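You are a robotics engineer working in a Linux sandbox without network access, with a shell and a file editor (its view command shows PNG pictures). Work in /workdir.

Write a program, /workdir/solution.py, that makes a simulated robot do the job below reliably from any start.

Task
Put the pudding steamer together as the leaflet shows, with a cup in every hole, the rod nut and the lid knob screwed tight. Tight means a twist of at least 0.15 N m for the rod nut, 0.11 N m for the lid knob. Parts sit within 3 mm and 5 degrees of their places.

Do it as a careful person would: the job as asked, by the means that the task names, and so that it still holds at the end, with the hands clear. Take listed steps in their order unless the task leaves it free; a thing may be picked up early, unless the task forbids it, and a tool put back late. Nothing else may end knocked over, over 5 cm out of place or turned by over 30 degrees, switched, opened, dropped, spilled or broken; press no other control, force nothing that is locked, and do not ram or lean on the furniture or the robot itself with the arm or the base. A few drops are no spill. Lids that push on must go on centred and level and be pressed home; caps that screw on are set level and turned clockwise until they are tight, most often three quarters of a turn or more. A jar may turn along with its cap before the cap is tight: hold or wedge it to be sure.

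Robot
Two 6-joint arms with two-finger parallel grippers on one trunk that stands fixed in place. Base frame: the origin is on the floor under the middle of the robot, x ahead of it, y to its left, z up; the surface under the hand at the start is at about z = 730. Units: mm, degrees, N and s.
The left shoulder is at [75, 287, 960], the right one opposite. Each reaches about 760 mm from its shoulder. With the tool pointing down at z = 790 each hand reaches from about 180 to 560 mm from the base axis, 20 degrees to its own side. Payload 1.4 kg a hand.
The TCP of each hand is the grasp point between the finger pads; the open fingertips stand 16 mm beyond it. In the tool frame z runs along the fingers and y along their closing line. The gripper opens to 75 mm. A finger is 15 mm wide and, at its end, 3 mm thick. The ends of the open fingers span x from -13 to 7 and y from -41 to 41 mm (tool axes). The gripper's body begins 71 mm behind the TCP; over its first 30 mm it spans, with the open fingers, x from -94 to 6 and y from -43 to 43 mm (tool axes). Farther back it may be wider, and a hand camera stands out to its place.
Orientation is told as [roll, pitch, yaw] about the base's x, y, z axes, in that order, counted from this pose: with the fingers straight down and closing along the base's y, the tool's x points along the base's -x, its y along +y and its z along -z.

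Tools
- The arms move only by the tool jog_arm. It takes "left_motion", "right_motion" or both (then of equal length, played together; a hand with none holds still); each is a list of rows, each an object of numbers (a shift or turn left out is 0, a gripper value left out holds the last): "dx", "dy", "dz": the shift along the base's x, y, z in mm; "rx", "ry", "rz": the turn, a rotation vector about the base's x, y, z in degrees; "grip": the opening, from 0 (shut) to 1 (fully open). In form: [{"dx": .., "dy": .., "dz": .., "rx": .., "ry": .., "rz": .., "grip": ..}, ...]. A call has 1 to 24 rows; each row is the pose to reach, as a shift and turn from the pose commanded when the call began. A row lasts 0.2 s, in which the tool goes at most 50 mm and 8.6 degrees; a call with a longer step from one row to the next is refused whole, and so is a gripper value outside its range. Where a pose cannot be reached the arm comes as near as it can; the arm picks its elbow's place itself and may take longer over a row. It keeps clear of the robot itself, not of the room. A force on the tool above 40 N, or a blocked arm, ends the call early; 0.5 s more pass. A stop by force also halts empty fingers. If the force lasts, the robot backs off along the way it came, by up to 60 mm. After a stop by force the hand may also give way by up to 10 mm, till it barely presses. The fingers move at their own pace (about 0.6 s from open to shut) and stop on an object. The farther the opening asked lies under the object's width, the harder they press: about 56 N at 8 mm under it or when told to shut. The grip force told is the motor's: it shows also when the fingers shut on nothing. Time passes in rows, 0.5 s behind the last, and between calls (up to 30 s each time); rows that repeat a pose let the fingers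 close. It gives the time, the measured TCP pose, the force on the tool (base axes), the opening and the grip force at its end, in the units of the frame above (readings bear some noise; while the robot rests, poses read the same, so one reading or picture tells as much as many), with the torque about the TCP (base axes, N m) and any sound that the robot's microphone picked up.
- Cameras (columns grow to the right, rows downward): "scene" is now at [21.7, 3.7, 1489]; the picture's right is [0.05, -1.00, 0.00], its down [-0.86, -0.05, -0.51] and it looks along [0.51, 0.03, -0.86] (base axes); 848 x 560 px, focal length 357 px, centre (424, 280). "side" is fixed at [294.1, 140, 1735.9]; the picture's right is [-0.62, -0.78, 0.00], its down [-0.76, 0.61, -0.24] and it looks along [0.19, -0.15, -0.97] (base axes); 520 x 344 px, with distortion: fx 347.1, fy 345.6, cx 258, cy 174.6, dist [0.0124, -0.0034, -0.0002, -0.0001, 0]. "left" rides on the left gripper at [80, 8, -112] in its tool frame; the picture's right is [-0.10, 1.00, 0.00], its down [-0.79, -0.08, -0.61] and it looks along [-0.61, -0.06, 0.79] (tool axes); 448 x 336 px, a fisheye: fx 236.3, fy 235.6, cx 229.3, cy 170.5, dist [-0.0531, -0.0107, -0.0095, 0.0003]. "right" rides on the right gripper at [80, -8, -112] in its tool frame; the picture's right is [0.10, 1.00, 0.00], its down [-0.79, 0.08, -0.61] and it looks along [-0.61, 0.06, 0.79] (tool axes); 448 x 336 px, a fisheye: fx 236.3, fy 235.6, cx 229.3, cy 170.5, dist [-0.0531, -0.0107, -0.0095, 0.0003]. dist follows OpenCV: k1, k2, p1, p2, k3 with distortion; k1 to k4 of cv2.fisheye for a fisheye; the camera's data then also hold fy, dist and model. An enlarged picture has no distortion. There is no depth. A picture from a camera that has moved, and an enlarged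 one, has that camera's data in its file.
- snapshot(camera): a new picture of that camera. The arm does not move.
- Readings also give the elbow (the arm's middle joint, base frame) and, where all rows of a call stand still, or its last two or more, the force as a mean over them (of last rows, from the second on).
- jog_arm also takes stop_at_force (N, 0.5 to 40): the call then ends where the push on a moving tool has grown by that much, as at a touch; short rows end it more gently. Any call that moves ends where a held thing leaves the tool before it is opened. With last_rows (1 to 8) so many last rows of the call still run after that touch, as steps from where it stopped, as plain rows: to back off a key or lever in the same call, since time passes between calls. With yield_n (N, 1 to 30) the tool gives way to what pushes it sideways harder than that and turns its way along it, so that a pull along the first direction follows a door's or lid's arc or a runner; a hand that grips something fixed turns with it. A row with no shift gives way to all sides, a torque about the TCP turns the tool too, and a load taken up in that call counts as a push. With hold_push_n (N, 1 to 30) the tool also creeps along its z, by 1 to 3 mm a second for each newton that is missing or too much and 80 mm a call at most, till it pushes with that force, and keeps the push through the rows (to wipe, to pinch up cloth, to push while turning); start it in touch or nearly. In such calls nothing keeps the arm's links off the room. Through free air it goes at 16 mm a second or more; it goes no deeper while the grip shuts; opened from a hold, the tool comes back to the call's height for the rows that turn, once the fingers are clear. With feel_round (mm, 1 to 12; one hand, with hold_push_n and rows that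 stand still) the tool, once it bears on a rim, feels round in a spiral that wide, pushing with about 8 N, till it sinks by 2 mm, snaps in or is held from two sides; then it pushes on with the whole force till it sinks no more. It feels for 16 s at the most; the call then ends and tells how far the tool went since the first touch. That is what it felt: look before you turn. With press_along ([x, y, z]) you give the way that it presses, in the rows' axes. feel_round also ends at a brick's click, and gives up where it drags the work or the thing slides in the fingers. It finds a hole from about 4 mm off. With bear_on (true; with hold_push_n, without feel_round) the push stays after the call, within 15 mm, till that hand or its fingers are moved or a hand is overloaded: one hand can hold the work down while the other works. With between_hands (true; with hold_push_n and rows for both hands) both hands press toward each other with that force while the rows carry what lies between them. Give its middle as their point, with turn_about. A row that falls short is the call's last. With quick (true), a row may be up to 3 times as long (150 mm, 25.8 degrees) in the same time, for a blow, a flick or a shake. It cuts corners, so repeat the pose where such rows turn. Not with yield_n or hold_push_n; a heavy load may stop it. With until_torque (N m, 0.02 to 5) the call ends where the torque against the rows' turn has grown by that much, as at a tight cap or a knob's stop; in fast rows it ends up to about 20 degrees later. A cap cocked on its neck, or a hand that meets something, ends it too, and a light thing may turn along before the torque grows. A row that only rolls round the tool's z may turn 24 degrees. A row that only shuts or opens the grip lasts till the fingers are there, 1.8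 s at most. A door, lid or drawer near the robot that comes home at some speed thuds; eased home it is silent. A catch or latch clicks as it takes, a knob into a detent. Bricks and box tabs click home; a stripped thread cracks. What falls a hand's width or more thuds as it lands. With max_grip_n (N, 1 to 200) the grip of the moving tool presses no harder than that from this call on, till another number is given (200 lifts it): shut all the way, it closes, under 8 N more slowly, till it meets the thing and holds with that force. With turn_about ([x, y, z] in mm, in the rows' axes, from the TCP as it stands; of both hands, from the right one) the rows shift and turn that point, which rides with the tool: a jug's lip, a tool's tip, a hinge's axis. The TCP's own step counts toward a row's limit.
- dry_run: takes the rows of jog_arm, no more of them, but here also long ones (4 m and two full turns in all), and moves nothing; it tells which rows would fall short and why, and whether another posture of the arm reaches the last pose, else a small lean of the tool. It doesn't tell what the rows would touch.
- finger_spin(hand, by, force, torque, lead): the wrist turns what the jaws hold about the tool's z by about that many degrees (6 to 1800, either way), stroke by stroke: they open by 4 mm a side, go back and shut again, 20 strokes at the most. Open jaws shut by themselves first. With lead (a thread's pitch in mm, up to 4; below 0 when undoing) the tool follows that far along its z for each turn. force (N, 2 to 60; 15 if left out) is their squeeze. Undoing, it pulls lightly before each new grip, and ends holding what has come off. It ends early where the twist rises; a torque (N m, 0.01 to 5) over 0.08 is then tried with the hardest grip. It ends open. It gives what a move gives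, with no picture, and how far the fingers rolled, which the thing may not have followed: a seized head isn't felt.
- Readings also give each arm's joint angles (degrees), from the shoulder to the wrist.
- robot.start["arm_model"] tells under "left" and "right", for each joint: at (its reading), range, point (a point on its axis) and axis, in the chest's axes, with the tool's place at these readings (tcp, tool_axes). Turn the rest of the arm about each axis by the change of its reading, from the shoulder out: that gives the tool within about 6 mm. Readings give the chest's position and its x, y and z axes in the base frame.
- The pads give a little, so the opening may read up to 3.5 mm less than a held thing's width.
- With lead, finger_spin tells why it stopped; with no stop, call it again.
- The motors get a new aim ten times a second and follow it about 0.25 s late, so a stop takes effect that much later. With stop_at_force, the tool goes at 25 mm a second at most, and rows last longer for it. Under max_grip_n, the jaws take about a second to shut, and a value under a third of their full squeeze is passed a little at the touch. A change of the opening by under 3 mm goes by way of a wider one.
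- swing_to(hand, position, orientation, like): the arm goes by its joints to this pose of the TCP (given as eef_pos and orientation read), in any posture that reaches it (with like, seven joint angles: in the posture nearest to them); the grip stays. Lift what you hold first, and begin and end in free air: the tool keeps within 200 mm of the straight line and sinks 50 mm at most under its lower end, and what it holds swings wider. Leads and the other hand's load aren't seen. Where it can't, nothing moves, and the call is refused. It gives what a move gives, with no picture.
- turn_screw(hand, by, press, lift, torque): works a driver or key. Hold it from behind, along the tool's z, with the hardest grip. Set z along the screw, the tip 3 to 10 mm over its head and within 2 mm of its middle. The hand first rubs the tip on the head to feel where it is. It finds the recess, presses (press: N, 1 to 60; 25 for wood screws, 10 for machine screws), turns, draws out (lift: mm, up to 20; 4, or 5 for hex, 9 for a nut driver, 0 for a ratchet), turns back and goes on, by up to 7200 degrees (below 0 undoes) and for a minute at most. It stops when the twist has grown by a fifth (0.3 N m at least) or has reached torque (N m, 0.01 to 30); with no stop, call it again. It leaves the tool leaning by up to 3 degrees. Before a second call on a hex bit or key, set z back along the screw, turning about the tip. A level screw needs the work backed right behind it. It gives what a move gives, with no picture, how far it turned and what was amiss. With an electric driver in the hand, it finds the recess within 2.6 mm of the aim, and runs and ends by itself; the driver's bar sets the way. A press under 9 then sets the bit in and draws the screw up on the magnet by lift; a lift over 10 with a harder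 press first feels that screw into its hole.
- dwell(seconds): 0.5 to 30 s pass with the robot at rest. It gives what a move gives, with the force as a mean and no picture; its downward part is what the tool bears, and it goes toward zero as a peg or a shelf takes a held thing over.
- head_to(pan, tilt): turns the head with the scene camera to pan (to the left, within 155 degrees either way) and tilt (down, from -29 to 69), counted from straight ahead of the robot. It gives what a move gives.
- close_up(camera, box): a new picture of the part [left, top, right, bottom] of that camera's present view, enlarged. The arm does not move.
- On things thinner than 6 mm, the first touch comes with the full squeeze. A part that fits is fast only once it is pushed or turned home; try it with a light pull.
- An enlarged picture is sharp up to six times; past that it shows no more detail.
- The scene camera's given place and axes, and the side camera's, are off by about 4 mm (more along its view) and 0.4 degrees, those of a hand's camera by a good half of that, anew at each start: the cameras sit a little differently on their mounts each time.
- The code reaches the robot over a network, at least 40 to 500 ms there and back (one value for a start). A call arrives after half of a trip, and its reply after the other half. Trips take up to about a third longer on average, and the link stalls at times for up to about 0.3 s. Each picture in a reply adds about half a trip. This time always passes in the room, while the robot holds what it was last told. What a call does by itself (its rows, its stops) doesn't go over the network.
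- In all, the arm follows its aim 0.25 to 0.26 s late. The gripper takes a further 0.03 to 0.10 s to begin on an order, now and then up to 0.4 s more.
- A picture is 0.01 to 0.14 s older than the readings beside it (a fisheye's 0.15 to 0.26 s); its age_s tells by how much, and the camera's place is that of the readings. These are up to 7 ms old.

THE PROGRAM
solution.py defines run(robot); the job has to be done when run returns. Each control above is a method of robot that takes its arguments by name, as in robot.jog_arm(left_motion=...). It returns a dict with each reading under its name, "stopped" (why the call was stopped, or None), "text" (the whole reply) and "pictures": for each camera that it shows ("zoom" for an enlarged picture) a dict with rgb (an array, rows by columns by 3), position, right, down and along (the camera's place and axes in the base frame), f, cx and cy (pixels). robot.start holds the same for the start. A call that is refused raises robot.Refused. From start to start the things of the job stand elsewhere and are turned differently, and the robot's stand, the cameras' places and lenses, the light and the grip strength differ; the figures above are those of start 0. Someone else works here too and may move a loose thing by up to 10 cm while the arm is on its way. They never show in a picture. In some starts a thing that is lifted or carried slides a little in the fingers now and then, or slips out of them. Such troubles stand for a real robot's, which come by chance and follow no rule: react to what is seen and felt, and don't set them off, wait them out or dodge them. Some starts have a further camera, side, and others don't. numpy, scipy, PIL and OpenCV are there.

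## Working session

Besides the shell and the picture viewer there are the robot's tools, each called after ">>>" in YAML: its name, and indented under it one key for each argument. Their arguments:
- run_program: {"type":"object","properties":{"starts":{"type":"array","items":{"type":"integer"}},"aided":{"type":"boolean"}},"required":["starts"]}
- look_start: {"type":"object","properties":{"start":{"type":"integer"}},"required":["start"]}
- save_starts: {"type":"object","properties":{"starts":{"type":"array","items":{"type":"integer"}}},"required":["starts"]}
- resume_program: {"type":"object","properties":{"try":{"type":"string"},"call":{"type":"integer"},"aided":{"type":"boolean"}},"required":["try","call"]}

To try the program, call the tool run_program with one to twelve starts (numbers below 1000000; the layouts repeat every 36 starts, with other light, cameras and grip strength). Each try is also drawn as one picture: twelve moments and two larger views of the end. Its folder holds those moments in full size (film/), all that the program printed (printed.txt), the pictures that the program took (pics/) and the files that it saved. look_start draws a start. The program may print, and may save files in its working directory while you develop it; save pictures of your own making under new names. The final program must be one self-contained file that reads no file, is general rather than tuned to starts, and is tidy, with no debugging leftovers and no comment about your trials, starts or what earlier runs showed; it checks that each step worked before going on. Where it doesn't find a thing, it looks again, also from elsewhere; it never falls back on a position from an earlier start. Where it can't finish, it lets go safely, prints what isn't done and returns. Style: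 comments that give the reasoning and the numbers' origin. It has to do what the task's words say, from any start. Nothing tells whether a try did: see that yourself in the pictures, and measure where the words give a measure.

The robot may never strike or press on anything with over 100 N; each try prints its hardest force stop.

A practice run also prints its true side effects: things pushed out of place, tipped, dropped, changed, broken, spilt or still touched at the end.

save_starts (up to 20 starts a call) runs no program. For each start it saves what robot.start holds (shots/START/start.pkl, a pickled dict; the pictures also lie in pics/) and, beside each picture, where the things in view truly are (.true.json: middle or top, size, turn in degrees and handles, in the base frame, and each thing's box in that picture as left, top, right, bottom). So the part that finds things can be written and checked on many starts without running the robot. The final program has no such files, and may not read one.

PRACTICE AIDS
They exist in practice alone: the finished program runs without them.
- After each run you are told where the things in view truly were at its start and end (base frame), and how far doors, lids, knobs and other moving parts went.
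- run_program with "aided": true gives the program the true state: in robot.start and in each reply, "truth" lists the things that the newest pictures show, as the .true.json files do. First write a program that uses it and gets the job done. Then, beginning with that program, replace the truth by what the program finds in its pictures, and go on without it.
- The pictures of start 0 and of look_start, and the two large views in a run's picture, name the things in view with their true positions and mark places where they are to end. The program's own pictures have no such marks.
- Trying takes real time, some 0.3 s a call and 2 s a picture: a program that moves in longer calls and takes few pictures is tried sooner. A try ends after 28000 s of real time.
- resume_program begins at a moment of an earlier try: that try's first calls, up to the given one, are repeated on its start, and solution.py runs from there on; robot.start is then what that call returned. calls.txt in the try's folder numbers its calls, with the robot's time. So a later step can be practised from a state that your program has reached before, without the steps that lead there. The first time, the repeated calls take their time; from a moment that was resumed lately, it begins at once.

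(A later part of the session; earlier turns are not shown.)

```bash
cd /workdir; sed -n 1,250p src/s8_hands.py
```

```text
# ======================================================================================
# Picking parts up and putting them down, with a look before each touch and one after it.
# ======================================================================================

# Where a part is tried next when it does not go in: mm along the camera's line of sight, which is
# the least sure, and across it. The chamfers take up about 1.3 mm.
TRIES = [(0, 0), (1.7, 0), (-1.7, 0), (0, 1.7), (0, -1.7), (3.4, 0), (-3.4, 0), (1.7, 1.7), (-1.7, -1.7), (1.7, -1.7), (-1.7, 1.7)]

TWIST_MARGIN = 0.06  # the wrist's friction adds up to 0.04 N m to the reading, and the rest is for its noise
OFF_CENTRE = 1.2  # of the 3 mm allowed; the cameras tell it to about 1 mm

# Places for a hand to look from, above all parts: the arm's turn outward from the board's middle, its reach,
# the height over the table, the hand's own turn outward, and its pitch.
NEAR_VIEWS = [(15, 340, 185, 0, 5), (5, 420, 175, -25, 25), (0, 370, 160, 35, 20)]
FAR_VIEWS = [(35, 450, 170, -70, 10), (0, 440, 170, 0, 15), (10, 440, 170, 70, 10)]


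class Hands:
    def __init__(self, link, scene):
        self.link, self.scene = link, scene
        self.arms = [Arm(link, name) for name in ("left", "right")]
        self.planner = Planner(scene, self.arms)

    # ---- looking ----

    def pictures(self, arm, focus=()):
        """A picture of the hand's camera and, if points are given, an enlarged one that holds them.
        The joints sometimes creep on for a second after a move, and the pictures are then taken again."""
        for _ in range(5):
            before = arm.read()
            pictures = [Picture(self.link.snapshot(arm.name))]
            pixels = pictures[0].project(carry(inverse(arm.pose() @ arm.mount), np.reshape(focus, (-1, 3))))
            pixels = pixels[pictures[0].inside(pixels, -40)]
            if len(pixels):
                half = np.clip(np.ptp(pixels, axis=0).max() / 2 + 12, 38, 130)
                middle = np.clip((pixels.min(0) + pixels.max(0)) / 2, half, [447 - half, 335 - half])
                pictures.append(Picture(self.link.close_up(arm.name, np.r_[middle - half, middle + half])))
            if length(step_between(before, arm.read())) < 0.3:
                break
        return pictures

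    def find_fingers(self, arm):
        """Measure where the camera sits from the fingers' outline: its given place is off by 2 to 4 mm."""
        tips = carry(arm.pose(), [[5, -50, 16], [5, 50, 16], [5, 0, -25]])
        camera, fingers = Body(arm.mount), Body(np.eye(4), shape=Gripper(arm.opening()))
        fit = Fit(self.pictures(arm, tips), camera, [fingers], [Freedom([camera], [3, 3, 3, 0.25, 0.25, 0.25])])
        if fit.search().refine().support(fingers) < 0.5:
            return False
        arm.mount = fit.pose_of(camera)
        return True

    def locate(self, arm, pictures, freedoms=()):
        """Fit the camera to all known parts, and move those that have a freedom to where they are seen."""
        tool, before, slopes = arm.expect()
        camera = Body(tool @ arm.mount)
        screens = [Body(tool, shape=Gripper(arm.opening()))]
        if arm.held:
            screens.append(Body(tool @ arm.held.pose, arm.held.name))
        parts = [self.scene.board] + self.scene.parts
        root = np.linalg.cholesky(before)
        fit = Fit(pictures, camera, parts, [Freedom([camera] + screens, root, tool[:3, 3]), *freedoms], screens,
                  [Freedom([part], part.doubt, part.middle()) for part in parts]).search().refine()
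        if sum(fit.count(part) for part in parts if fit.support(part) > 0.5) < min(40, sum(map(fit.count, parts)) / 2 - 5):
            raise Trouble(f"the {arm.name} hand's camera does not show what was expected")
        arm.learn(slopes, before, root @ fit.state[:6], root @ fit.spread[:6, :6] @ root.T)
        for part in parts:
            part.pose = fit.pose_of(part, minor=False)
        return fit

    def look_at(self, arm, part, doubt, play=1.0):
        """See where a part at rest is and, if it is on the steamer, how that has moved."""
        freedoms = self.scene.play(play) * self.scene.in_pan(part) + [Freedom([part], doubt, part.middle())]
        support = self.locate(arm, self.pictures(arm, part.skin()), freedoms).support(part)
        if support < 0.45:
            raise Trouble(f"the {part.name} is not where it was expected: {support:.0%} of its edges are seen")

    def inspect_held(self, arm, pictures):
        """Fit the pose of the held part in the tool's axes, searching wider if it has slid in the fingers.
        The lid hangs level from its stud, and its mirroring wall would only mislead about its lean."""
        held, fingers = arm.held, Body(np.eye(4), shape=Gripper(arm.opening()))
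        if abs(arm.opening() - HANDLING[held.name].width) > 4.5:
            raise Trouble(f"the {held.name} has left the fingers")
        doubt = np.array([2, 0.7, 2] + ([0.2] * 3 if held.name == "lid" else [1.5, 3, 1.5]))
        fits = []
        for scale in (1, 2.5, 4):
            fits.append(Fit(pictures, Body(arm.mount), [held], [Freedom([held], doubt * [scale, 1, scale, 1, scale, 1], PINCH)], [fingers]))
            if fits[-1].search().refine().support(held) > 0.65:
                break
        fit = max(fits, key=lambda fit: fit.support(held))
        if fit.support(held) < 0.35:
            raise Trouble(f"the {held.name} is not seen in the fingers")
        held.pose = fit.pose_of(held)

    def go_to_view(self, arm, turn_out, reach, rise, aside, pitch):
        yaw = heading(self.scene.board.place() - arm.shoulder) + turn_out * arm.side
        place = (arm.shoulder + reach * toward(yaw)) * [1, 1, 0] + (TABLE + rise) * UP
        self.make_way(arm)
        self.travel(arm, pose(tool_axes(yaw + aside * arm.side, pitch), place), FULL_OPENING)

    def calibrate(self, arm):
        """Learn where an arm's camera sits, and the arm's errors."""
        fingers_found = False
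        for view in NEAR_VIEWS:
            self.go_to_view(arm, *view)
            fingers_found = fingers_found or self.find_fingers(arm)
            self.locate(arm, self.pictures(arm))
        arm.calibrated = True

    def look_round(self):
        """Look for missing parts with the hands' cameras, which see behind what hides them from the head."""
        for arm, view in itertools.product(self.arms, FAR_VIEWS + NEAR_VIEWS[:1]):
            if self.scene.missing():
                self.go_to_view(arm, *view)
                pictures = self.pictures(arm)
                self.locate(arm, pictures)
                camera, fingers = Body(arm.pose() @ arm.mount), Body(arm.pose(), shape=Gripper(arm.opening()))
                survey = Survey(self.scene, pictures[0], camera, self.scene.parts, [fingers])
                self.scene.parts += survey.search(self.scene.missing(), lambda part: self.pictures(arm, part.skin())[-1])

    # ---- moving ----

    @staticmethod
    def lifted(arm, tool, height):
        """The pose raised to this height, and drawn in toward the shoulder if it is out of reach there."""
        inward = unit((arm.shoulder - tool[:3, 3]) * [1, 1, 0])
        for draw in range(0, 120, 10):
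            raised = shifted(tool, max(0, height - tool[2, 3]) * UP + draw * inward)
            if arm.reaches(raised, margin=1):
                return raised
        return tool

    def travel(self, arm, goal, grip=None):
        """Go up, across and down to the goal, so that the hand and what it holds pass over everything."""
        start = arm.pose()
        hang, reach = (HANDLING[arm.held.name].height + 15, arm.held.shape.radius + 60) if arm.held else (25, 110)
        height = max(self.scene.highest(start[:3, 3], goal[:3, 3], reach) + hang + 20, min(start[2, 3], goal[2, 3]))
        first, last = self.lifted(arm, start, height), self.lifted(arm, goal, height)
        rising = [joints for joints in map(arm.joints_for, arm.straight(start, first)) if joints is not None] or [arm.target]
        falling = arm.postures([goal] + arm.straight(goal, last))[::-1]
        across = []
        for share in np.linspace(0, 1, 9)[1:-1]:
            joints = rising[-1] + share * (falling[0] - rising[-1])
            raised = arm.joints_for(self.lifted(arm, arm.true_pose(joints), height))
            across.append(joints if raised is None else raised)
        arm.follow(rising + across + falling, 30.0 if arm.held else 45.0, grip)

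    def park(self, arm):
        """To the arm's own side, clear of the board and of the head's view. A held part stays upright."""
        axes = tool_axes(0, np.clip(upright_pitch(arm.held.pose), 0, 55) if arm.held else 0)
        goal = pose(axes, [270, 470 * arm.side, 990] + (axes - DOWN) @ HAND)
        if length(arm.pose()[:3, 3] - goal[:3, 3]) > 30:
            self.travel(arm, goal)

    def make_way(self, arm):
        for other in self.arms:
            if other is not arm:
                self.park(other)

    # ---- taking ----

    def approach(self, arm, part, hold):
        """Bring the open fingers round a part."""
        way, lean = way_off(part), 0 if abs(part.pose[2, 2]) > 0.9999 else 3
        doubt = np.array([2.5, 2.5, 0, lean, lean, 2 + lean])
        if self.scene.in_pan(part):
            doubt = np.array([0, 0, 1, 0, 0, 0]) if part in self.scene.stack() else np.array([2.5, 2.5, 2.5, 3, 3, 3])
        above = headroom(part, part.pose @ inverse(hold))

        def tool(rise):
            return shifted(part.pose @ inverse(hold), rise * way)

        self.planner.attempt = (arm, part.name, tool(0)[:3, :3])
        self.make_way(arm)
        self.travel(arm, tool(above + RUN_UP), wide_opening(part.name))
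        self.scene.ruled_out.append((part.name, part.middle()))
        self.look_at(arm, part, doubt, 2)
        self.scene.ruled_out.pop()
        for _ in range(3):
            arm.land(tool(above), point=PINCH)
            arm.sink(tool(0), 8.0)
            self.look_at(arm, part, doubt / 2)
            miss = carry(inverse(tool(0)) @ arm.pose(), PINCH) - PINCH
            if (abs(miss) < [3, 4, 3]).all():  # a pad is 10 mm wide at its end, and the fingers centre the part
                return
            arm.slide(tool(above), 8.0)
        raise Trouble(f"the fingers came to rest {length(miss):.0f} mm from their place on the {part.name}")

    @staticmethod
    def pinch(arm, name, squeeze):
        for _ in range(2):  # the gripper is sometimes late
            arm.grip(0, squeeze)
            if arm.opening() < HANDLING[name].width + 2:
                break
        if abs(arm.opening() - HANDLING[name].width) > 4.5:
            raise Trouble(f"the fingers closed to {arm.opening():.0f} mm on the {name}")

    def pick(self, part, move):
        arm, handling = move.arm, HANDLING[part.name]
        self.approach(arm, part, move.hold)
        self.pinch(arm, part.name, handling.squeeze)
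        hold = inverse(arm.pose()) @ part.pose
        arm.held = Body(shifted(hold, [0, -carry(hold, handling.height * UP)[1], 0]), part.name)  # the fingers centre it
        self.scene.parts.remove(part)
        self.scene.last_held = part.name
        arm.slide(shifted(arm.pose(), 35 * UP), 8.0)
        self.inspect_held(arm, self.pictures(arm, carry(arm.pose(), arm.held.skin())))

    # ---- putting ----

    def let_go(self, arm, rest, opening):
        """Take off any push, open and rise. Returns the part, which should now have this pose."""
        part = Body(rest, arm.held.name)
        if arm.miss()[2] > 5:
            arm.slide(arm.pose(), 5.0)
        arm.grip(opening)
        arm.held = None
        self.scene.parts.append(part)
        arm.slide(shifted(arm.pose(), 40 * UP), 8.0)
        return part

    def set_down(self, move):
        """Put the held part on a free spot of the board."""
        arm = move.arm
        goal = move.goal @ inverse(move.hold)
        goal = shifted(goal, (move.goal[2, 3] + (arm.held.shape.skin @ move.goal[2, :3]).min() - carry(goal, arm.held.skin())[:, 2].min()) * UP)
        self.travel(arm, shifted(goal, 25 * UP))
        self.locate(arm, self.pictures(arm))
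        arm.land(shifted(goal, 10 * UP), 2.0, 2)
        arm.sink(shifted(goal, -2 * UP), 5.0)
        part = self.let_go(arm, move.rest, wide_opening(arm.held.name))
        self.look_at(arm, part, [4, 4, 0, 0, 0, 2 if standing(part) else 8])

    @staticmethod
    def pass_gate(arm, aim, look, top, play, threaded):
        """Lower the held part through a narrow place; aim gives the tool's pose for a shift from the seat.
        Returns the sideways shift with which it went in.

        Where the part is stopped tells how far the camera misjudges distances, and so also how far the aim is off
        along its line of sight. A threaded part sinks by only 4 to 6 mm, so it first taps the thread's end on purpose."""
        sight = aim(np.zeros(3))[:3, :3] @ (arm.held.place() - arm.mount[:3, 3])
        ahead, slope = unit(sight * [1, 1, 0]), length(sight[:2]) / -sight[2]
        error = None
        for count, (forward, aside) in enumerate([(0, 5.5)] * threaded + TRIES):
            shift = (forward - 0.8 * slope * (error or 0)) * ahead + aside * np.cross(UP, ahead) + (top + (error or 0)) * UP
            arm.land(aim(shift + 4.5 * UP), play, 5, arm.held.place())
            for depth in (8,) if aside > 5 else (10, 14):
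                arm.slide(aim(shift - depth * UP), 5.0)
                height = (carry(arm.pose(), arm.held.place()) - carry(aim(shift), arm.held.place()))[2]
                if aside < 5 and height < (-2.6 if threaded else -4):
                    return shift * [1, 1, 0]
```

```bash
cd /workdir; sed -n 251,470p src/s8_hands.py
```

```text
                if height > -1:  # any lower, it may be only the joints' friction that holds it up
                    break
            if error is None:
                error = float(np.clip(height, -3.5, 3.5))
            arm.slide(aim(shift + 5 * UP), 5.0)
            if count:  # the touch may have moved the part in the fingers, or the steamer
                look(1, top)
        raise Trouble(f"the {arm.held.name} does not go into its place")

    @staticmethod
    def lower(arm, aim, shift, seat):
        """Lower the held part from its last gate till it barely touches its seat: a push would also shove it aside.
        Where it sticks on the way, the hand circles a little; if that does not help, its own weight may."""
        def height():
            return carry(arm.pose(), arm.held.place())[2] - seat.place()[2]

        for _ in range(6):
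            goal = max(height() - 22, -2)  # 22 mm beyond a stop, the arm presses with about 15 N
            arm.slide(aim(shift + goal * UP), 8.0)
            if height() < 4:
                return
            if height() > goal + 8:
                arm.follow(arm.postures([aim(shift + 2 * toward(angle) + (height() - 6) * UP) for angle in range(0, 720, 60)]))

    def put(self, arm, seat):
        """Bring the held part to its seat, let it go, and see that it sits."""
        held, gates = arm.held, HANDLING[seat.name].gates
        threaded = seat.name in THREADS

        def delivery():
            yaw = self.planner.delivery(arm, held.pose, seat, reserve=False)[1]
            if yaw is None:
                raise Trouble(f"the {seat.name} cannot be brought to its seat as it is held")
            return yaw

        def aim(shift, angle=0):
            return pose(rz(yaw + angle), seat.target() + shift) @ inverse(held.pose)

        def look(play, gate):
            below = carry(pose(place=seat.place() + (gate - 12) * UP), held.shape.skin)
            pictures = self.pictures(arm, np.r_[carry(arm.pose(), held.skin()), below])
            self.inspect_held(arm, pictures)
            base = self.scene.one(seat.base)
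            fit = self.locate(arm, pictures, self.scene.play(play))
            if fit.count(base) > 20 and fit.support(base) < 0.35:
                raise Trouble(f"the {seat.base} is not where it was seen")

        yaw, hover = delivery(), gates[0][0] + HOVER
        self.travel(arm, aim((hover + RUN_UP) * UP))
        arm.land(aim(hover * UP), 3.0, 2)
        look(2, gates[0][0])
        if seat.yaws() is not None or not arm.reaches(aim(hover * UP), aim(0 * UP), margin=1):
            yaw = delivery()
        for top, play in gates:
            arm.land(aim((top + 4.5) * UP), 2 * play, 3, held.place())
            look(1, top)
            shift = self.pass_gate(arm, aim, look, top, play, threaded)
        height = gates[0][0] - 5 if threaded else 0
        try:
            if threaded:
                arm.follow(arm.postures([aim(shift + height * UP, -angle) for angle in np.linspace(0, FIRST_TURN, 10)]),
                           press=THREADS[seat.name].push)
            else:
                self.lower(arm, aim, shift, seat)
        finally:  # drawn back from here, the part might take the steamer along
            part = self.let_go(arm, pose(rz(yaw), seat.target() + height * UP), narrow_opening(seat.name))
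        self.look_at(arm, part, [1.5, 1.5, 1.5, 1, 1, 2])
        if not seat.fill(part):
            raise Trouble(f"the {part.name} sits {length(part.place() - seat.place()):.0f} mm off its seat "
                          f"and leans by {lean_of(part.pose):.0f} degrees")

    # ---- screwing ----

    def screw(self, seat):
        """Run a threaded part down in clockwise strokes, watching the gap under it close, then tighten it."""
        part, thread, height = seat.part, THREADS[seat.name], HANDLING[seat.name].height
        arm, pitch, half = self.planner.strokes(part)
        outward = heading(part.place() - arm.shoulder)

        def tool(aside, rise=0):
            return pinching(part.place(height + rise), tool_axes(outward + aside, pitch))

        def arc(start, end, rise=0):
            return arm.postures([tool(aside, rise) for aside in np.linspace(start, end, 2 + int(abs(end - start) / 10))])

        self.approach(arm, part, inverse(tool(half)) @ part.pose)
        advance, gaps, push = thread.pitch * half / 180, [], thread.firm_push
        while len(gaps) < 15 + 10 / advance:
            gaps.append(part.place()[2] - seat.place()[2])
            stalled = len(gaps) > 8 and np.mean(gaps[-8:-5]) - np.mean(gaps[-3:]) < advance
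            if stalled and gaps[-1] > 2.5:
                if gaps[0] - gaps[-1] < 1.5 and gaps[-1] > HANDLING[seat.name].gates[0][0] - 7.5:
                    seat.vacate()  # it has never caught, and can be lifted off
                raise Trouble(f"the {seat.name} does not run down its thread, and stands {gaps[-1]:.0f} mm high")
            firm = stalled or gaps[-1] < 1.0
            arm.slide(tool(half))
            self.pinch(arm, seat.name, 200 if firm else 18)
            end, twist = -half, 0
            if firm:
                end, twist = self.tighten(arm, tool, half, push, thread.twist)
                push = min(push + 2 * (twist > thread.twist), thread.firm_push + 5)
            else:
                arm.follow(arc(half, end), press=thread.push)
            part.pose = shifted(part.pose, -min(advance, max(gaps[-1], 0)) * UP)
            arm.slide(tool(end))
            arm.grip(HANDLING[seat.name].width + 13)
            arm.follow(arc(end, half, 3) + arm.postures([tool(half)]))
            if firm and seat.name == "nut":
                self.scene.find_turn(self.pictures(arm), Body(arm.pose() @ arm.mount), 2)
            self.look_at(arm, part, [0, 0, 1, 0, 0, 0], 1.5 if firm else 1)
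            if twist > thread.twist + TWIST_MARGIN and part.place()[2] - seat.place()[2] < 2:
                seat.done = True
                arm.slide(tool(half, 40), 8.0)
                return
        raise Trouble(f"the {seat.name} does not come tight")

    @staticmethod
    def tighten(arm, tool, half, push, wanted):
        """One stroke in short steps, pressing hard. Returns where it ended, and the twist as a median of its last four steps."""
        arm.slide(tool(half), press=push)
        twists = [0] * 3
        for aside in np.arange(half - 10, -half - 1, -10):
            arm.follow(arm.postures([tool(aside)]), press=push)
            twists.append(arm.reading("torque")[2])
            if np.median(twists[-4:]) > wanted + TWIST_MARGIN:
                break
        return aside, np.median(twists[-4:])

    # ---- moving the stack ----

    def take_stack(self, move):
        """Pinch the tiers by the rod, or by the nut on it, so that the hand can make this step with them."""
        handle = next((part for part in self.scene.stack() if part.name == "nut"), self.scene.one("footed tier"))

        def strain(option):
            tools = [nudged(handle.pose, share * move) @ inverse(option[1]) for share in (0.5, 1)]
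            return max(self.planner.strain(option[0], tool, narrow_opening(handle.name), 40, spare=self.scene.stack()) for tool in tools)

        for _, (arm, hold) in self.planner.grips(handle, strain):
            self.approach(arm, handle, hold)
            self.pinch(arm, handle.name, HANDLING[handle.name].squeeze)
            return arm
        raise Trouble("no arm can move the tiers")

    def leave_stack(self, arm, play):
        arm.grip(arm.opening() + 12)
        arm.slide(shifted(arm.pose(), 35 * UP), 8.0)
        self.see_stack(arm, play)

    def see_stack(self, arm, play):
        pan = self.scene.one("pan")
        if self.locate(arm, self.pictures(arm, pan.skin()), self.scene.play(play)).support(pan) < 0.45:
            raise Trouble("the pan is not where it was expected")

    def pull_pan(self, pull):
        """Slide the pan over the board by the footed tier, which bears against its wall."""
        arm = self.take_stack(np.r_[pull, 0, 0, 0])
        start = arm.pose()
        try:
            arm.slide(shifted(start, pull), 10.0, press=2)
        finally:
            for part in self.scene.stack():
                part.pose = shifted(part.pose, (arm.pose() - start)[:3, 3] * [1, 1, 0])
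        arm.slide(arm.pose())
        self.leave_stack(arm, 3)

    def tiers_off(self):
        """The step that puts the tiers in the pan's middle and, once the nut is on, turns them as the leaflet shows
        them: with a cup square to the handles. That turn is clockwise, so as not to undo the nut."""
        tier, pan = self.scene.one("footed tier"), self.scene.one("pan")
        angle = wrap(yaw_of(pan) + 30 - yaw_of(tier) + 22, 60) - 22 if any(part.name == "nut" for part in self.scene.stack()) else 0
        return np.r_[(pan.place() - tier.place())[:2], 0, 0, 0, angle]

    def centre_tiers(self, tolerance):
        """Lift the tiers by a few mm and set them down in their place. What one try misses by, the next allows for."""
        tier, allowance = self.scene.one("footed tier"), np.zeros(6)
        for _ in range(4):
            if length(self.tiers_off()[:2]) < tolerance and abs(self.tiers_off()[5]) < 3:
                return
            arm = self.take_stack(self.tiers_off())
            self.see_stack(arm, 1.5)
            step, start, pivot = self.tiers_off(), arm.pose(), tier.place()
            arm.slide(shifted(start, 6 * UP), 4.0)
            tools = [nudged(start, share * (step + allowance), pivot) for share in np.linspace(0, 1, 8)]
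            arm.follow(arm.postures([shifted(tool, 6 * UP) for tool in tools]))
            arm.land(shifted(tools[-1], 3 * UP), 0.6, 6, carry(inverse(start), pivot), 5.0)
            arm.slide(tools[-1], 4.0)
            for part in self.scene.load_of(tier):
                part.pose = nudged(part.pose, step, pivot)
            self.leave_stack(arm, 2)
            allowance[:2] += 0.7 * self.tiers_off()[:2]
        if length(self.tiers_off()[:2]) > tolerance + 1:
            raise Trouble(f"the tiers stand {length(self.tiers_off()[:2]):.1f} mm off the pan's middle")

    # ---- after trouble ----

    @staticmethod
    def loosen(arm):
        """Forget a part that has left the fingers, and let go of what has to stay where it is."""
        if arm.held and abs(arm.opening() - HANDLING[arm.held.name].width) < 4.5:
            return
        arm.held = None
        if arm.pose()[2, 3] < TABLE + 190:
            arm.slide(arm.pose())
            arm.grip(min(arm.opening() + 10, 66) if arm.reading("gripper_force") > 3 else arm.opening())

    def put_aside(self, arm):
        """Put what an arm holds down on the board, upright if it can."""
        spots = self.planner.spots(arm, arm.held.name, [])
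        for lying in (False, True):
            for move in self.planner.set_downs(arm, arm.held.name, arm.held.pose, spots, lying):
                return self.set_down(move)
        raise Trouble(f"there is no room to put the {arm.held.name} down")
```

```bash
cd /workdir/runs/032_start11; grep -E '=====|TROUBLE|!!' log.txt | cut -c1-170 | head -60; cat printed.txt | head -30
```

```text
   0 ===== take_stock clock 0 real 0
  53 ===== seat 0 footed tier clock 120 real 166
  85 ===== seat 1 cup clock 161 real 203
 129 ===== seat 2 cup clock 224 real 261
 156 ===== seat 3 cup clock 266 real 296
 191   !! TROUBLE in put the cup sits 4 mm off its seat and leans by 2 degrees
 191 ===== take_stock clock 318 real 353
 199 ===== seat 3 cup clock 326 real 372
 309   !! TROUBLE in look_at the cup is not where it was expected: 30% of its edges are seen
 309 ===== take_stock clock 494 real 601
 324 ===== seat 3 cup clock 518 real 642
 327   !! TROUBLE in look_at the footed tier is not where it was expected: 37% of its edges are seen
 327 ===== take_stock clock 533 real 648
 335 ===== seat 3 cup clock 540 real 667
 338   !! TROUBLE in look_at the footed tier is not where it was expected: 40% of its edges are seen
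 338 ===== take_stock clock 555 real 674
 356 ===== seat 3 cup clock 576 real 709
 359   !! TROUBLE in look_at the footed tier is not where it was expected: 38% of its edges are seen
 359 ===== take_stock clock 590 real 713
 367 ===== seat 3 cup clock 598 real 731
 370   !! TROUBLE in look_at the footed tier is not where it was expected: 27% of its edges are seen
 370 ===== take_stock clock 613 real 739
 386 ===== seat 3 cup clock 635 real 778
 390   !! TROUBLE in look_at the footed tier is not where it was expected: 39% of its edges are seen
 390 ===== take_stock clock 654 real 783
 410 ===== seat 3 cup clock 675 real 820
 413   !! TROUBLE in look_at the footed tier is not where it was expected: 29% of its edges are seen
 413 ===== take_stock clock 688 real 824
 433 ===== seat 3 cup clock 710 real 861
 437   !! TROUBLE in look_at the footed tier is not where it was expected: 35% of its edges are seen
 437 ===== take_stock clock 728 real 866
 445 ===== seat 3 cup clock 736 real 883
 448   !! TROUBLE in look_at the footed tier is not where it was expected: 34% of its edges are seen
 448 ===== take_stock clock 751 real 889
 464 ===== seat 3 cup clock 773 real 924
 467   !! TROUBLE in look_at the footed tier is not where it was expected: 31% of its edges are seen
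 467 ===== take_stock clock 785 real 927
 475 ===== seat 3 cup clock 793 real 943
 579     !! TROUBLE in land the right hand is held up 15 mm from its goal
 583     !! TROUBLE in land the right hand is held up 33 mm from its goal
 583 ===== end clock 941 real 1119
Setback: the cup sits 4 mm off its seat and leans by 2 degrees.
Setback: the cup is not where it was expected: 30% of its edges are seen.
Setback: the footed tier is not where it was expected: 37% of its edges are seen.
Setback: the footed tier is not where it was expected: 40% of its edges are seen.
Setback: the footed tier is not where it was expected: 38% of its edges are seen.
Setback: the footed tier is not where it was expected: 27% of its edges are seen.
Setback: the footed tier is not where it was expected: 39% of its edges are seen.
Setback: the footed tier is not where it was expected: 29% of its edges are seen.
Setback: the footed tier is not where it was expected: 35% of its edges are seen.
Setback: the footed tier is not where it was expected: 34% of its edges are seen.
Setback: the footed tier is not where it was expected: 31% of its edges are seen.
Setback: the right hand is held up 15 mm from its goal.
The right hand is not clear: the right hand is held up 33 mm from its goal.
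Not done: cup, tube, flat tier, cup, cup, cup, nut, lid, knob.
```

```bash
cd /workdir/runs/032_start3; grep -E '=====|TROUBLE|!!' log.txt | cut -c1-170 | head -70
```

```text
   0 ===== take_stock clock 0 real 0
  75 ===== seat 0 footed tier clock 191 real 260
 106 ===== seat 1 cup clock 236 real 295
 133 ===== seat 2 cup clock 277 real 337
 160 ===== seat 3 cup clock 320 real 375
 164   !! TROUBLE in look_at the cup is not where it was expected: 0% of its edges are seen
 164 ===== take_stock clock 334 real 386
 174 ===== seat 3 cup clock 343 real 397
 201 ===== seat 4 tube clock 386 real 435
 232 ===== seat 5 flat tier clock 429 real 485
 259 ===== seat 6 cup clock 464 real 523
 285 ===== seat 7 cup clock 503 real 555
 312 ===== seat 8 cup clock 543 real 586
 320   !! TROUBLE in look_at the left hand's camera does not show what was expected
 320 ===== take_stock clock 559 real 600
 330 ===== seat 8 cup clock 566 real 609
 338   !! TROUBLE in look_at the left hand's camera does not show what was expected
 338 ===== take_stock clock 580 real 621
 348 ===== seat 8 cup clock 587 real 631
 355   !! TROUBLE in look_at the left hand's camera does not show what was expected
 355 ===== take_stock clock 600 real 643
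 365 ===== seat 8 cup clock 607 real 652
 372   !! TROUBLE in look_at the cup is not where it was expected: 0% of its edges are seen
 372 ===== take_stock clock 620 real 663
 382 ===== seat 8 cup clock 626 real 672
 389   !! TROUBLE in look_at the left hand's camera does not show what was expected
 389 ===== take_stock clock 639 real 682
 399 ===== seat 8 cup clock 645 real 690
 406   !! TROUBLE in look_at the cup is not where it was expected: 0% of its edges are seen
 406 ===== take_stock clock 658 real 700
 416 ===== seat 8 cup clock 664 real 709
 423   !! TROUBLE in look_at the left hand's camera does not show what was expected
 423 ===== take_stock clock 677 real 719
 433 ===== seat 8 cup clock 684 real 728
 440   !! TROUBLE in look_at the cup is not where it was expected: 0% of its edges are seen
 440 ===== take_stock clock 697 real 738
 450 ===== seat 8 cup clock 703 real 748
 457   !! TROUBLE in look_at the left hand's camera does not show what was expected
 457 ===== take_stock clock 716 real 760
 467 ===== seat 8 cup clock 722 real 770
 485   !! TROUBLE in pick the fingers came to rest 27 mm from their place on the cup
 485 ===== take_stock clock 750 real 792
 495 ===== seat 8 cup clock 756 real 801
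 502   !! TROUBLE in look_at the left hand's camera does not show what was expected
 502 ===== take_stock clock 768 real 810
 512 ===== seat 8 cup clock 775 real 819
 530   !! TROUBLE in pick the fingers came to rest 28 mm from their place on the cup
 533 ===== end clock 809 real 851
```

```bash
cd /workdir/runs/032_start11; awk -v a=156 -v b=330 '$1>=a && $1<=b' log.txt | cut -c1-260 | head -130
```

```text
 156   * 0156_045_locate cam [-0.4 0.2 -1.0 0.2 0.1 0.0] boar:53:0.96 pan:142:0.71 flat:115:0.50 lid:40:0.78 nut:62:0.77 cup:40:0.93 knob:86:0.56 tube:73:0.62 foot:257:0.89 cup:107:0.59 cup:184:0.73
 156   look_at= cup[562.5 2.7 766.3]l0 e[2.5 1.7 0.3]t0
 156 put= pan[578.4 -35.1 764.6]l0 e[2.4 1.9 -0.4]t0; cup[561.8 2.6 766.1]l0 e[1.8 1.6 0.1]t0
 156 ===== seat 3 cup clock 266 real 296
 156 centre_tiers 2.40 [1.6 0.4 0.0 0.0 0.0 0.0]
 156 pick cup [555.8 107.0 757.6] lean 0.00 r45/0 cost 13.05
 157   travel= l-0/-39 [270.0 470.0 990.0] miss [-1.6 -0.4 -0.1 -0.0 0.2 0.4]
 159   travel= r45/0 [551.4 103.4 808.4] miss [-1.3 1.7 -0.4 0.2 0.3 0.4]
 161   * 0161_046_locate cam [0.6 -0.7 0.1 -0.0 0.1 0.0] boar:23:0.91 pan:70:0.83 lid:82:0.78 cup:226:0.73 cup:147:0.64 cup:115:0.82 cup:89:0.66 foot:22:0.77 cup:28:0.71 cup:61:0.80
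 161   look_at= cup[555.0 106.4 757.6]l0 e[0.0 0.4 -0.4]t0
 162   land= approach miss [-0.2 -0.2 -0.7 0.1 0.4 -0.2] F [0.1 0.0 1.3] Tz 0.02 w 66.00
 163   slide= sink [550.7 102.9 783.1] miss [0.1 0.3 -0.7 0.1 0.4 0.1] F [-0.9 -0.6 0.6] Tz -0.02 w 66.00
 165   * 0165_047_locate cam [0.0 0.5 0.3 -0.0 0.2 0.1] boar:19:1.00 pan:63:0.89 lid:41:0.78 cup:216:0.72 cup:110:0.67 cup:107:0.87 cup:65:0.78 cup:19:0.89 cup:44:0.77
 165   look_at= cup[555.2 106.4 757.6]l0 e[0.2 0.4 -0.4]t0
 166   grip= 0 15 F [-0.5 -0.3 0.7] Tz 0.01 w 49.60
 167   slide= pick [550.2 104.2 816.7] miss [-1.2 -1.7 -7.0 -0.4 0.7 -0.0] F [0.0 -0.2 -1.0] Tz -0.02 w 49.60
 169   * 0169_048_inspect_held cup:190:0.76 cup[0.1 0.2 -1.8 -0.2 1.0 0.2]
 169 put cup [551.3 -67.6 750.5]
 170   travel= r46/0 [547.2 -69.6 845.9] miss [-1.7 -1.1 -2.0 -0.2 0.6 0.0]
 171   land= put miss [-1.2 -0.2 -1.8 -0.0 0.5 -0.0] F [0.3 0.0 0.3] Tz -0.02 w 49.60
 173   * 0173_049_inspect_held cup:188:0.75
 173   * 0173_050_locate cam [-0.1 0.1 -0.3 0.1 -0.1 0.0] boar:22:0.95 pan:163:0.75 flat:262:0.84 lid:86:0.77 cup:110:0.62 cup:100:0.76 cup:79:0.72 tube:70:0.84 foot:232:0.88 cup:42:0.60 cup:136:0.76 pan[-0.2 -0.1 0.0 0.0 0.0 -1.1]
 174   land= put miss [-0.7 0.2 -1.8 0.1 0.6 -0.1] F [-0.1 0.6 -0.2] Tz 0.00 w 49.60
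 176   * 0176_051_inspect_held cup:184:0.53
 176   * 0176_052_inspect_held cup:146:0.53 cup[3.1 -0.6 -5.7 0.8 16.2 -1.4]
 176   * 0176_053_inspect_held cup:154:0.53 cup[3.4 -0.6 -3.6 0.5 22.0 -1.9]
 176   * 0176_054_locate cam [-0.1 0.3 0.1 0.1 0.0 0.1] boar:17:1.00 pan:141:0.80 flat:257:0.83 lid:36:0.61 cup:86:0.65 cup:95:0.77 cup:67:0.57 tube:92:0.88 foot:152:0.74 cup:16:0.62 cup:98:0.61
 176   pass_gate 20 2 False
 177     land= pass_gate miss [-0.4 -0.1 -2.1 -0.2 0.6 -0.1] F [-0.1 -0.2 0.7] Tz -0.01 w 49.60
 178     slide= pass_gate [542.4 -71.4 796.2] miss [3.4 1.7 6.0 0.4 -0.7 0.0] F [-1.9 -1.4 2.3] Tz -0.01 w 49.60
 179     slide= pass_gate [542.4 -71.4 792.2] miss [5.1 2.7 9.6 0.7 -1.2 0.1] F [-1.6 -0.9 2.6] Tz 0.01 w 49.60
 179   pass_gate= [0.0 0.0 0.0]
 180   slide= lower [542.4 -71.4 784.2] miss [8.9 5.1 16.1 1.4 -2.6 0.1] F [-2.3 -0.9 3.5] Tz 0.01 w 49.60
 182   slide= lower [542.4 -71.4 784.2] miss [5.6 0.7 5.9 0.5 -0.9 0.1] F [-2.5 -1.2 1.4] Tz -0.05 w 49.60
 183   slide= lower [542.4 -71.4 784.2] miss [5.2 1.6 6.0 0.5 -0.9 0.1] F [0.3 -0.4 2.5] Tz 0.01 w 49.60
 184   slide= lower [542.4 -71.4 784.2] miss [5.2 1.6 6.0 0.5 -0.9 0.1] F [-2.0 -0.9 0.8] Tz 0.04 w 49.60
 185   slide= lower [542.4 -71.4 784.2] miss [5.3 1.6 6.0 0.5 -0.9 0.1] F [-1.0 0.3 0.1] Tz -0.02 w 49.60
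 186   slide= lower [542.4 -71.4 784.2] miss [5.3 1.6 6.0 0.5 -0.9 0.2] F [0.4 0.5 0.9] Tz 0.01 w 49.60
 187   slide= let_go [547.8 -69.8 790.2] miss [1.6 0.0 0.7 0.1 0.0 0.3] F [1.1 -0.1 -0.1] Tz -0.04 w 49.60
 188   grip= 58 F [-0.7 -0.2 0.0] Tz -0.04 w 58.30
 189   slide= let_go [549.0 -68.9 830.7] miss [0.2 -0.1 -2.2 -0.1 0.4 0.1] F [-0.1 -0.2 -0.6] Tz 0.00 w 58.30
 191   * 0191_055_locate cam [-1.1 -0.8 0.5 0.0 0.1 0.1] boar:15:1.00 pan:151:0.85 flat:178:0.70 lid:52:0.56 cup:86:0.53 cup:57:0.72 cup:66:0.55 tube:92:0.84 foot:88:0.56 cup:82:0.78 cup:74:0.74 cup:50:0.80 pan[2.8 0.8 0.0 0.0 0.0 -0.2] foot[5.4 1.1 0.0 0.0 0.
 191   look_at= cup[551.8 -68.7 767.2]l2 e[-4.2 -2.7 1.2]t0
 191   !! TROUBLE in put the cup sits 4 mm off its seat and leans by 2 degrees
 191 ===== take_stock clock 318 real 353
 192 slide= loosen [548.1 -69.8 828.8] miss [0.1 0.2 -0.2 -0.1 0.1 0.2] F [-0.4 -0.4 0.2] Tz -0.03 w 58.30
 193 grip= 58.30 F [-0.2 0.3 -0.5] Tz 0.02 w 58.30
 194 travel= r-0/39 [270.0 -470.0 990.0] miss [-1.4 -0.2 -0.5 0.2 0.3 -0.2]
 194 survey
 199   * 0199_056_head_picture cam [0.0 0.0 0.0 0.0 0.0 0.0] boar:128:0.92 boar[4.0 0.0 0.0 0.0 0.0 -0.2]
 199   * 0199_057_follow_stack cam [0.0 0.0 0.0 0.0 0.0 0.0] pan:168:0.79 foot:237:0.56 cup:94:0.74 cup:105:0.77 pan[4.0 1.3 0.0 0.0 0.0 2.6] foot[2.9 0.6 0.0 0.0 0.0 0.5] cup[2.9 1.0 0.0 0.0 0.0 0.5]
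 199   * 0199_058_follow_stack cam [0.0 0.0 0.0 0.0 0.0 0.0] pan:169:0.80 foot:233:0.75 cup:94:0.81 cup:105:0.79 pan[3.4 1.1 0.0 0.0 0.0 2.2] foot[2.8 0.6 0.0 0.0 0.0 0.4] cup[2.9 0.9 0.0 0.0 0.0 0.4]
 199 survey= pan[584.3 -33.3 764.6]l0 e[1.3 0.7 -0.4]t0; foot[584.3 -34.2 791.3]l0 e[3.3 0.8 0.3]t0; cup[624.7 -41.1 766.1]l0 e[1.7 0.9 0.1]t0; cup[570.1 4.3 766.1]l0 e[2.1 1.3 0.1]t0; flat[679.7 -238.2 750.0]l0 e[3.7 0.8 0.0]t0; lid[690.3 206.9 790.0]l0 e[2.3
 199 ===== seat 3 cup clock 326 real 372
 199 pull_pan [-80.0 80.0 0.0]
 200   travel= r35/0 [580.4 -36.1 873.9] miss [-1.8 1.7 -3.6 0.3 0.6 0.3]
 202   * 0202_059_locate cam [-0.0 1.1 0.0 -0.0 -0.0 0.0] boar:55:1.00 pan:249:0.76 foot:435:0.74 cup:168:0.76 cup:200:0.82 flat:128:0.97 lid:179:0.92 cup:114:0.54 cup:114:0.82 cup:101:0.55 pan[0.4 1.3 0.0 0.0 0.0 0.4] foot[-0.2 1.4 -0.1 0.0 0.0 -0.3] cup[-0.2
 202   look_at= foot[584.2 -32.8 791.1]l0 e[3.2 2.2 0.1]t0 over seat [-0.6 -0.8 0.0]
 203   land= approach miss [0.4 0.3 0.3 -0.1 0.1 -0.1] F [0.6 0.0 -0.8] Tz 0.00 w 24.50
 204   slide= sink [580.3 -34.7 828.4] miss [0.0 -0.4 0.2 -0.1 0.2 -0.1] F [0.1 -0.8 0.5] Tz -0.04 w 24.50
 206   * 0206_060_locate cam [0.1 0.2 -0.1 -0.0 0.0 0.0] boar:41:0.85 pan:241:0.80 foot:428:0.73 cup:142:0.75 cup:176:0.85 flat:135:0.96 lid:192:0.86 cup:113:0.56 cup:81:0.84 cup:81:0.54
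 206   look_at= foot[584.0 -32.8 791.2]l0 e[3.0 2.2 0.2]t0 over seat [-0.8 -0.9 0.1]
 207   grip= 0 200 F [0.8 -0.7 0.4] Tz 0.00 w 6.80
 208   slide= pull_pan [500.5 45.3 827.6] miss [9.2 -6.8 1.3 -0.8 -1.2 -0.8] F [1.5 -0.6 3.2] Tz 0.07 w 6.80
 209   slide= pull_pan [509.7 38.5 828.9] miss [2.1 -0.4 0.9 -0.3 -0.0 -0.2] F [2.1 1.9 1.0] Tz 0.06 w 6.80
 210   grip= 18.80 F [-0.7 -0.2 0.4] Tz 0.01 w 18.90
 211   slide= leave_stack [511.4 38.3 863.2] miss [0.9 -2.5 -3.6 -0.4 0.4 -0.2] F [0.2 0.5 0.7] Tz -0.02 w 18.90
 213   * 0213_061_locate cam [-0.2 0.3 -0.5 -0.2 -0.0 -0.1] boar:79:0.97 pan:275:0.78 foot:439:0.73 cup:158:0.71 cup:200:0.82 flat:96:0.97 lid:184:0.91 cup:228:0.68 cup:194:0.74 cup:212:0.67 pan[5.4 -5.3 0.0 0.0 0.0 -1.9] foot[5.0 -4.0 0.0 0.0 0.0 -1.2] cup[4.
 213   see_stack= [1.1 -0.5 0.0 0.0 0.0 0.0] pan[519.3 36.0 764.6]l0 e[1.3 3.0 -0.4]t0; foot[518.2 36.4 791.2]l0 e[3.2 2.4 0.2]t0
 213 pull_pan [-20.0 10.0 0.0]
 214   travel= r-0/39 [270.0 -470.0 990.0] miss [-0.3 -0.5 -0.7 0.2 0.3 -0.4]
 215   travel= l20/0 [516.4 37.5 874.7] miss [-2.5 -2.8 -1.2 -0.3 0.3 -0.2]
 217   * 0217_062_locate cam [-1.2 0.4 0.2 -0.0 -0.1 0.0] boar:65:1.00 pan:286:0.74 foot:478:0.75 cup:166:0.74 cup:234:0.75 flat:145:0.74 lid:73:0.78 nut:62:0.77 cup:92:0.73 knob:95:0.56 tube:146:0.55 cup:75:0.27 pan[0.6 -1.4 0.0 0.0 0.0 0.5] foot[0.2 -0.9 -0.
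 217   look_at= foot[518.5 35.5 790.9]l0 e[3.5 1.5 -0.1]t0 over seat [-1.5 0.9 -0.2]
 218   land= approach miss [0.1 -1.4 -0.2 0.0 -0.0 0.1] F [1.0 -0.1 0.0] Tz 0.03 w 24.20
 219   slide= sink [516.6 36.5 829.0] miss [0.3 -0.9 1.7 -0.1 -0.3 0.1] F [3.7 -1.1 0.5] Tz 0.00 w 24.20
 221   * 0221_063_locate cam [-0.5 0.1 0.5 0.0 0.0 -0.1] boar:64:0.97 pan:269:0.72 foot:452:0.73 cup:146:0.69 cup:226:0.73 flat:178:0.81 lid:77:0.74 nut:62:0.92 cup:70:0.73 knob:86:0.55 tube:150:0.59 cup:47:0.17
 221   look_at= foot[518.1 35.9 791.0]l0 e[3.1 1.9 0.0]t0 over seat [-1.7 1.3 -0.1]
 222   grip= 0 200 F [0.1 0.1 -0.5] Tz -0.01 w 6.80
 223   slide= pull_pan [495.7 45.8 829.8] miss [5.8 -3.7 1.3 -0.9 -1.3 -0.0] F [1.7 -1.5 0.2] Tz 0.02 w 6.80
 224   slide= pull_pan [501.5 42.1 831.1] miss [0.7 0.2 0.3 -0.1 -0.0 0.1] F [1.0 -0.9 0.2] Tz -0.03 w 6.80
 225   grip= 18.80 F [-0.5 -1.0 0.1] Tz 0.02 w 18.90
 226   slide= leave_stack [502.2 42.9 866.2] miss [-0.9 0.4 -0.8 -0.0 0.1 -0.0] F [0.1 0.2 -1.2] Tz -0.04 w 18.90
 228   * 0228_064_locate cam [0.1 0.2 -0.2 0.1 -0.0 0.1] boar:85:0.99 pan:304:0.76 foot:476:0.75 cup:164:0.69 cup:228:0.61 flat:352:0.72 lid:139:0.81 nut:95:0.86 cup:122:0.74 knob:86:0.57 tube:152:0.62 cup:102:0.28 pan[2.4 -0.6 0.0 0.0 0.0 0.1] foot[2.5 -0.7 0
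 228   see_stack= [1.6 -1.2 0.0 0.0 0.0 0.0] pan[508.0 40.3 764.6]l0 e[2.0 1.3 -0.4]t0; foot[506.4 41.5 791.0]l0 e[2.4 1.5 0.0]t0
 228 centre_tiers 2.40 [1.6 -1.2 0.0 0.0 0.0 0.0]
 228 pick cup [475.6 188.9 757.9] lean 0.76 l21/0 cost 10.70
 229   travel= l21/0 [472.8 189.5 810.3] miss [-0.8 1.2 -0.2 0.2 -0.0 0.0]
 231   * 0231_065_locate cam [0.6 -0.7 0.1 -0.0 0.0 -0.1] boar:74:0.89 pan:91:0.60 foot:143:0.44 cup:19:0.21 cup:53:0.64 flat:161:0.57 lid:28:0.79 nut:65:0.60 cup:134:0.51 cup:240:0.78 cup:96:0.71 tube:64:0.47 cup[0.9 -0.2 0.0 0.0 -0.0 -0.0]
 231   look_at= cup[476.5 188.7 757.9]l1 e[1.5 0.7 -0.1]t0
 233   land= approach miss [1.0 0.1 1.1 0.1 -0.3 0.1] F [0.1 0.5 -0.2] Tz 0.02 w 65.70
 234   slide= sink [474.1 189.3 785.0] miss [0.1 0.1 0.4 0.1 -0.2 0.0] F [0.3 -0.3 0.1] Tz -0.01 w 65.70
 236   * 0236_066_locate cam [0.1 0.2 0.2 0.1 0.1 -0.0] boar:59:0.88 pan:77:0.70 foot:115:0.35 cup:37:0.65 flat:128:0.55 nut:78:0.54 cup:119:0.40 cup:222:0.79 cup:64:0.80 tube:57:0.46
 236   look_at= cup[476.9 188.9 757.9]l1 e[1.9 0.9 -0.1]t0
 237   grip= 0 15 F [0.0 0.9 0.0] Tz 0.02 w 47.70
 238   slide= pick [474.2 189.0 820.2] miss [-0.1 -0.5 -0.7 -0.1 0.4 -0.1] F [-0.5 -0.5 -1.1] Tz -0.02 w 47.70
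 240   * 0240_067_inspect_held cup:220:0.72 cup[-1.0 -0.4 0.6 0.6 0.5 -0.2]
 240 put cup [479.5 10.6 750.2]
 242   travel= l21/60 [476.0 8.8 850.5] miss [0.6 -0.6 2.5 0.1 -0.4 0.1]
 243   land= put miss [-0.4 -1.1 0.4 -0.2 -0.3 0.1] F [3.7 -2.0 -0.6] Tz -0.03 w 47.70
 245   * 0245_068_inspect_held cup:220:0.75
 245   * 0245_069_locate cam [-0.3 0.8 0.4 0.2 -0.1 -0.0] boar:68:0.96 pan:184:0.59 foot:221:0.52 cup:118:0.55 flat:315:0.78 lid:33:0.73 nut:64:0.83 cup:87:0.52 cup:99:0.49 tube:89:0.51 pan[1.0 0.2 0.0 0.0 0.0 -0.8] foot[0.9 0.1 0.0 0.0 0.0 -0.3] cup[0.8 -0.1 
 246   land= put miss [0.8 0.1 0.7 0.2 -0.3 0.0] F [0.9 0.5 0.6] Tz 0.02 w 47.70
 248   * 0248_070_inspect_held cup:220:0.79
 248   * 0248_071_locate cam [-0.6 -0.6 -0.5 0.0 0.0 -0.1] boar:67:0.97 pan:152:0.68 foot:205:0.67 cup:75:0.68 cup:64:0.72 flat:298:0.72 lid:21:0.86 nut:60:0.87 cup:72:0.50 cup:106:0.52 tube:89:0.46
 248   pass_gate 20 2 False
 249     land= pass_gate miss [0.7 -0.8 0.8 0.2 -0.1 -0.1] F [-0.3 0.7 0.8] Tz 0.00 w 47.70
 250     slide= pass_gate [477.1 9.4 803.7] miss [0.4 -0.8 10.1 0.1 -0.2 -0.1] F [-1.0 -0.4 5.5] Tz 0.02 w 47.70
 251     slide= pass_gate [477.1 9.4 818.7] miss [0.1 0.4 0.1 -0.0 0.1 0.0] F [-0.4 0.0 -0.5] Tz 0.00 w 47.70
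 252     land= pass_gate miss [0.8 0.7 -0.1 0.2 -0.1 -0.1] F [0.4 -0.7 0.4] Tz 0.00 w 47.70
 253     slide= pass_gate [478.6 10.1 803.8] miss [0.1 0.4 10.2 0.3 -0.1 -0.1] F [-0.1 -0.6 4.7] Tz 0.04 w 47.70
 254     slide= pass_gate [478.6 10.1 818.8] miss [1.4 -0.2 1.3 0.2 -0.1 -0.2] F [-0.3 0.6 -1.1] Tz 0.02 w 47.70
 256     * 0256_072_inspect_held cup:220:0.75
 256     * 0256_073_locate cam [-0.4 0.0 -0.4 0.0 0.0 -0.0] boar:66:0.98 pan:158:0.70 foot:215:0.69 cup:63:0.57 cup:71:0.70 flat:295:0.75 lid:22:0.77 nut:48:0.88 cup:74:0.51 cup:108:0.56 tube:89:0.52
 257     land= pass_gate miss [0.8 -0.1 0.3 -0.1 -0.3 0.0] F [-1.1 -0.1 -0.1] Tz -0.01 w 47.10
 258     slide= pass_gate [475.6 8.6 803.9] miss [1.1 -1.1 10.8 -0.3 -0.5 -0.1] F [0.2 -1.1 4.3] Tz 0.00 w 47.10
 259     slide= pass_gate [475.6 8.6 818.9] miss [2.8 -0.8 4.8 -0.2 -0.3 0.0] F [2.1 -1.9 -0.3] Tz 0.01 w 47.10
 261     * 0261_074_inspect_held cup:214:0.78 cup[3.0 0.1 2.8 -0.0 3.9 0.0]
 261     * 0261_075_locate cam [0.1 0.0 0.3 -0.1 -0.1 -0.0] boar:68:0.96 pan:163:0.64 foot:239:0.46 cup:83:0.65 cup:77:0.61 flat:301:0.78 lid:24:0.71 nut:62:0.87 cup:76:0.55 cup:97:0.63 tube:89:0.51 foot[1.9 -0.5 0.0 0.0 0.0 0.7] cup[2.0 -0.0 0.0 0.0 0.0 0.7] 
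 262     land= pass_gate miss [-0.1 -1.2 1.0 0.1 -0.2 -0.0] F [-0.3 0.8 0.1] Tz 0.06 w 47.10
 263     slide= pass_gate [477.6 9.3 807.2] miss [-0.4 -1.0 8.6 0.1 -0.2 -0.1] F [-0.4 -0.1 4.1] Tz 0.02 w 47.10
 264     slide= pass_gate [477.6 9.3 803.2] miss [-0.2 -1.0 12.4 0.1 -0.3 -0.1] F [-0.9 -0.4 6.0] Tz 0.02 w 47.10
 265     slide= pass_gate [477.6 9.3 822.2] miss [0.0 0.1 -1.5 0.0 0.1 -0.2] F [0.5 0.3 -0.5] Tz 0.03 w 47.10
 267     * 0267_076_inspect_held cup:214:0.81
 267     * 0267_077_locate cam [-0.3 -0.1 -0.7 0.1 0.0 -0.0] boar:66:0.98 pan:151:0.70 foot:210:0.63 cup:73:0.66 cup:69:0.75 flat:291:0.70 lid:36:0.72 nut:51:0.82 cup:87:0.49 cup:96:0.42 tube:89:0.47 foot[-0.4 0.7 0.0 0.0 0.0 -1.3] cup[-0.6 -0.2 0.0 0.0 0.0 -1
 268     land= pass_gate miss [-0.7 0.5 -0.3 -0.0 -0.1 0.1] F [0.2 -0.5 0.0] Tz -0.01 w 47.10
 269     slide= pass_gate [477.6 7.4 807.5] miss [0.1 -0.3 9.2 -0.2 -0.4 0.0] F [0.2 -0.6 5.8] Tz 0.01 w 47.10
 270     slide= pass_gate [477.6 7.4 822.5] miss [0.8 -0.4 0.8 -0.2 -0.3 -0.0] F [-0.4 0.5 -0.4] Tz 0.04 w 47.10
 272     * 0272_078_inspect_held cup:214:0.78 cup[-0.5 -0.1 0.0 0.1 -0.9 -0.1]
 272     * 0272_079_locate cam [0.1 0.2 0.1 -0.0 -0.0 0.0] boar:67:0.97 pan:155:0.70 foot:217:0.67 cup:53:0.64 cup:76:0.70 flat:295:0.75 lid:43:0.79 nut:46:0.87 cup:93:0.49 cup:97:0.57 tube:89:0.48
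```

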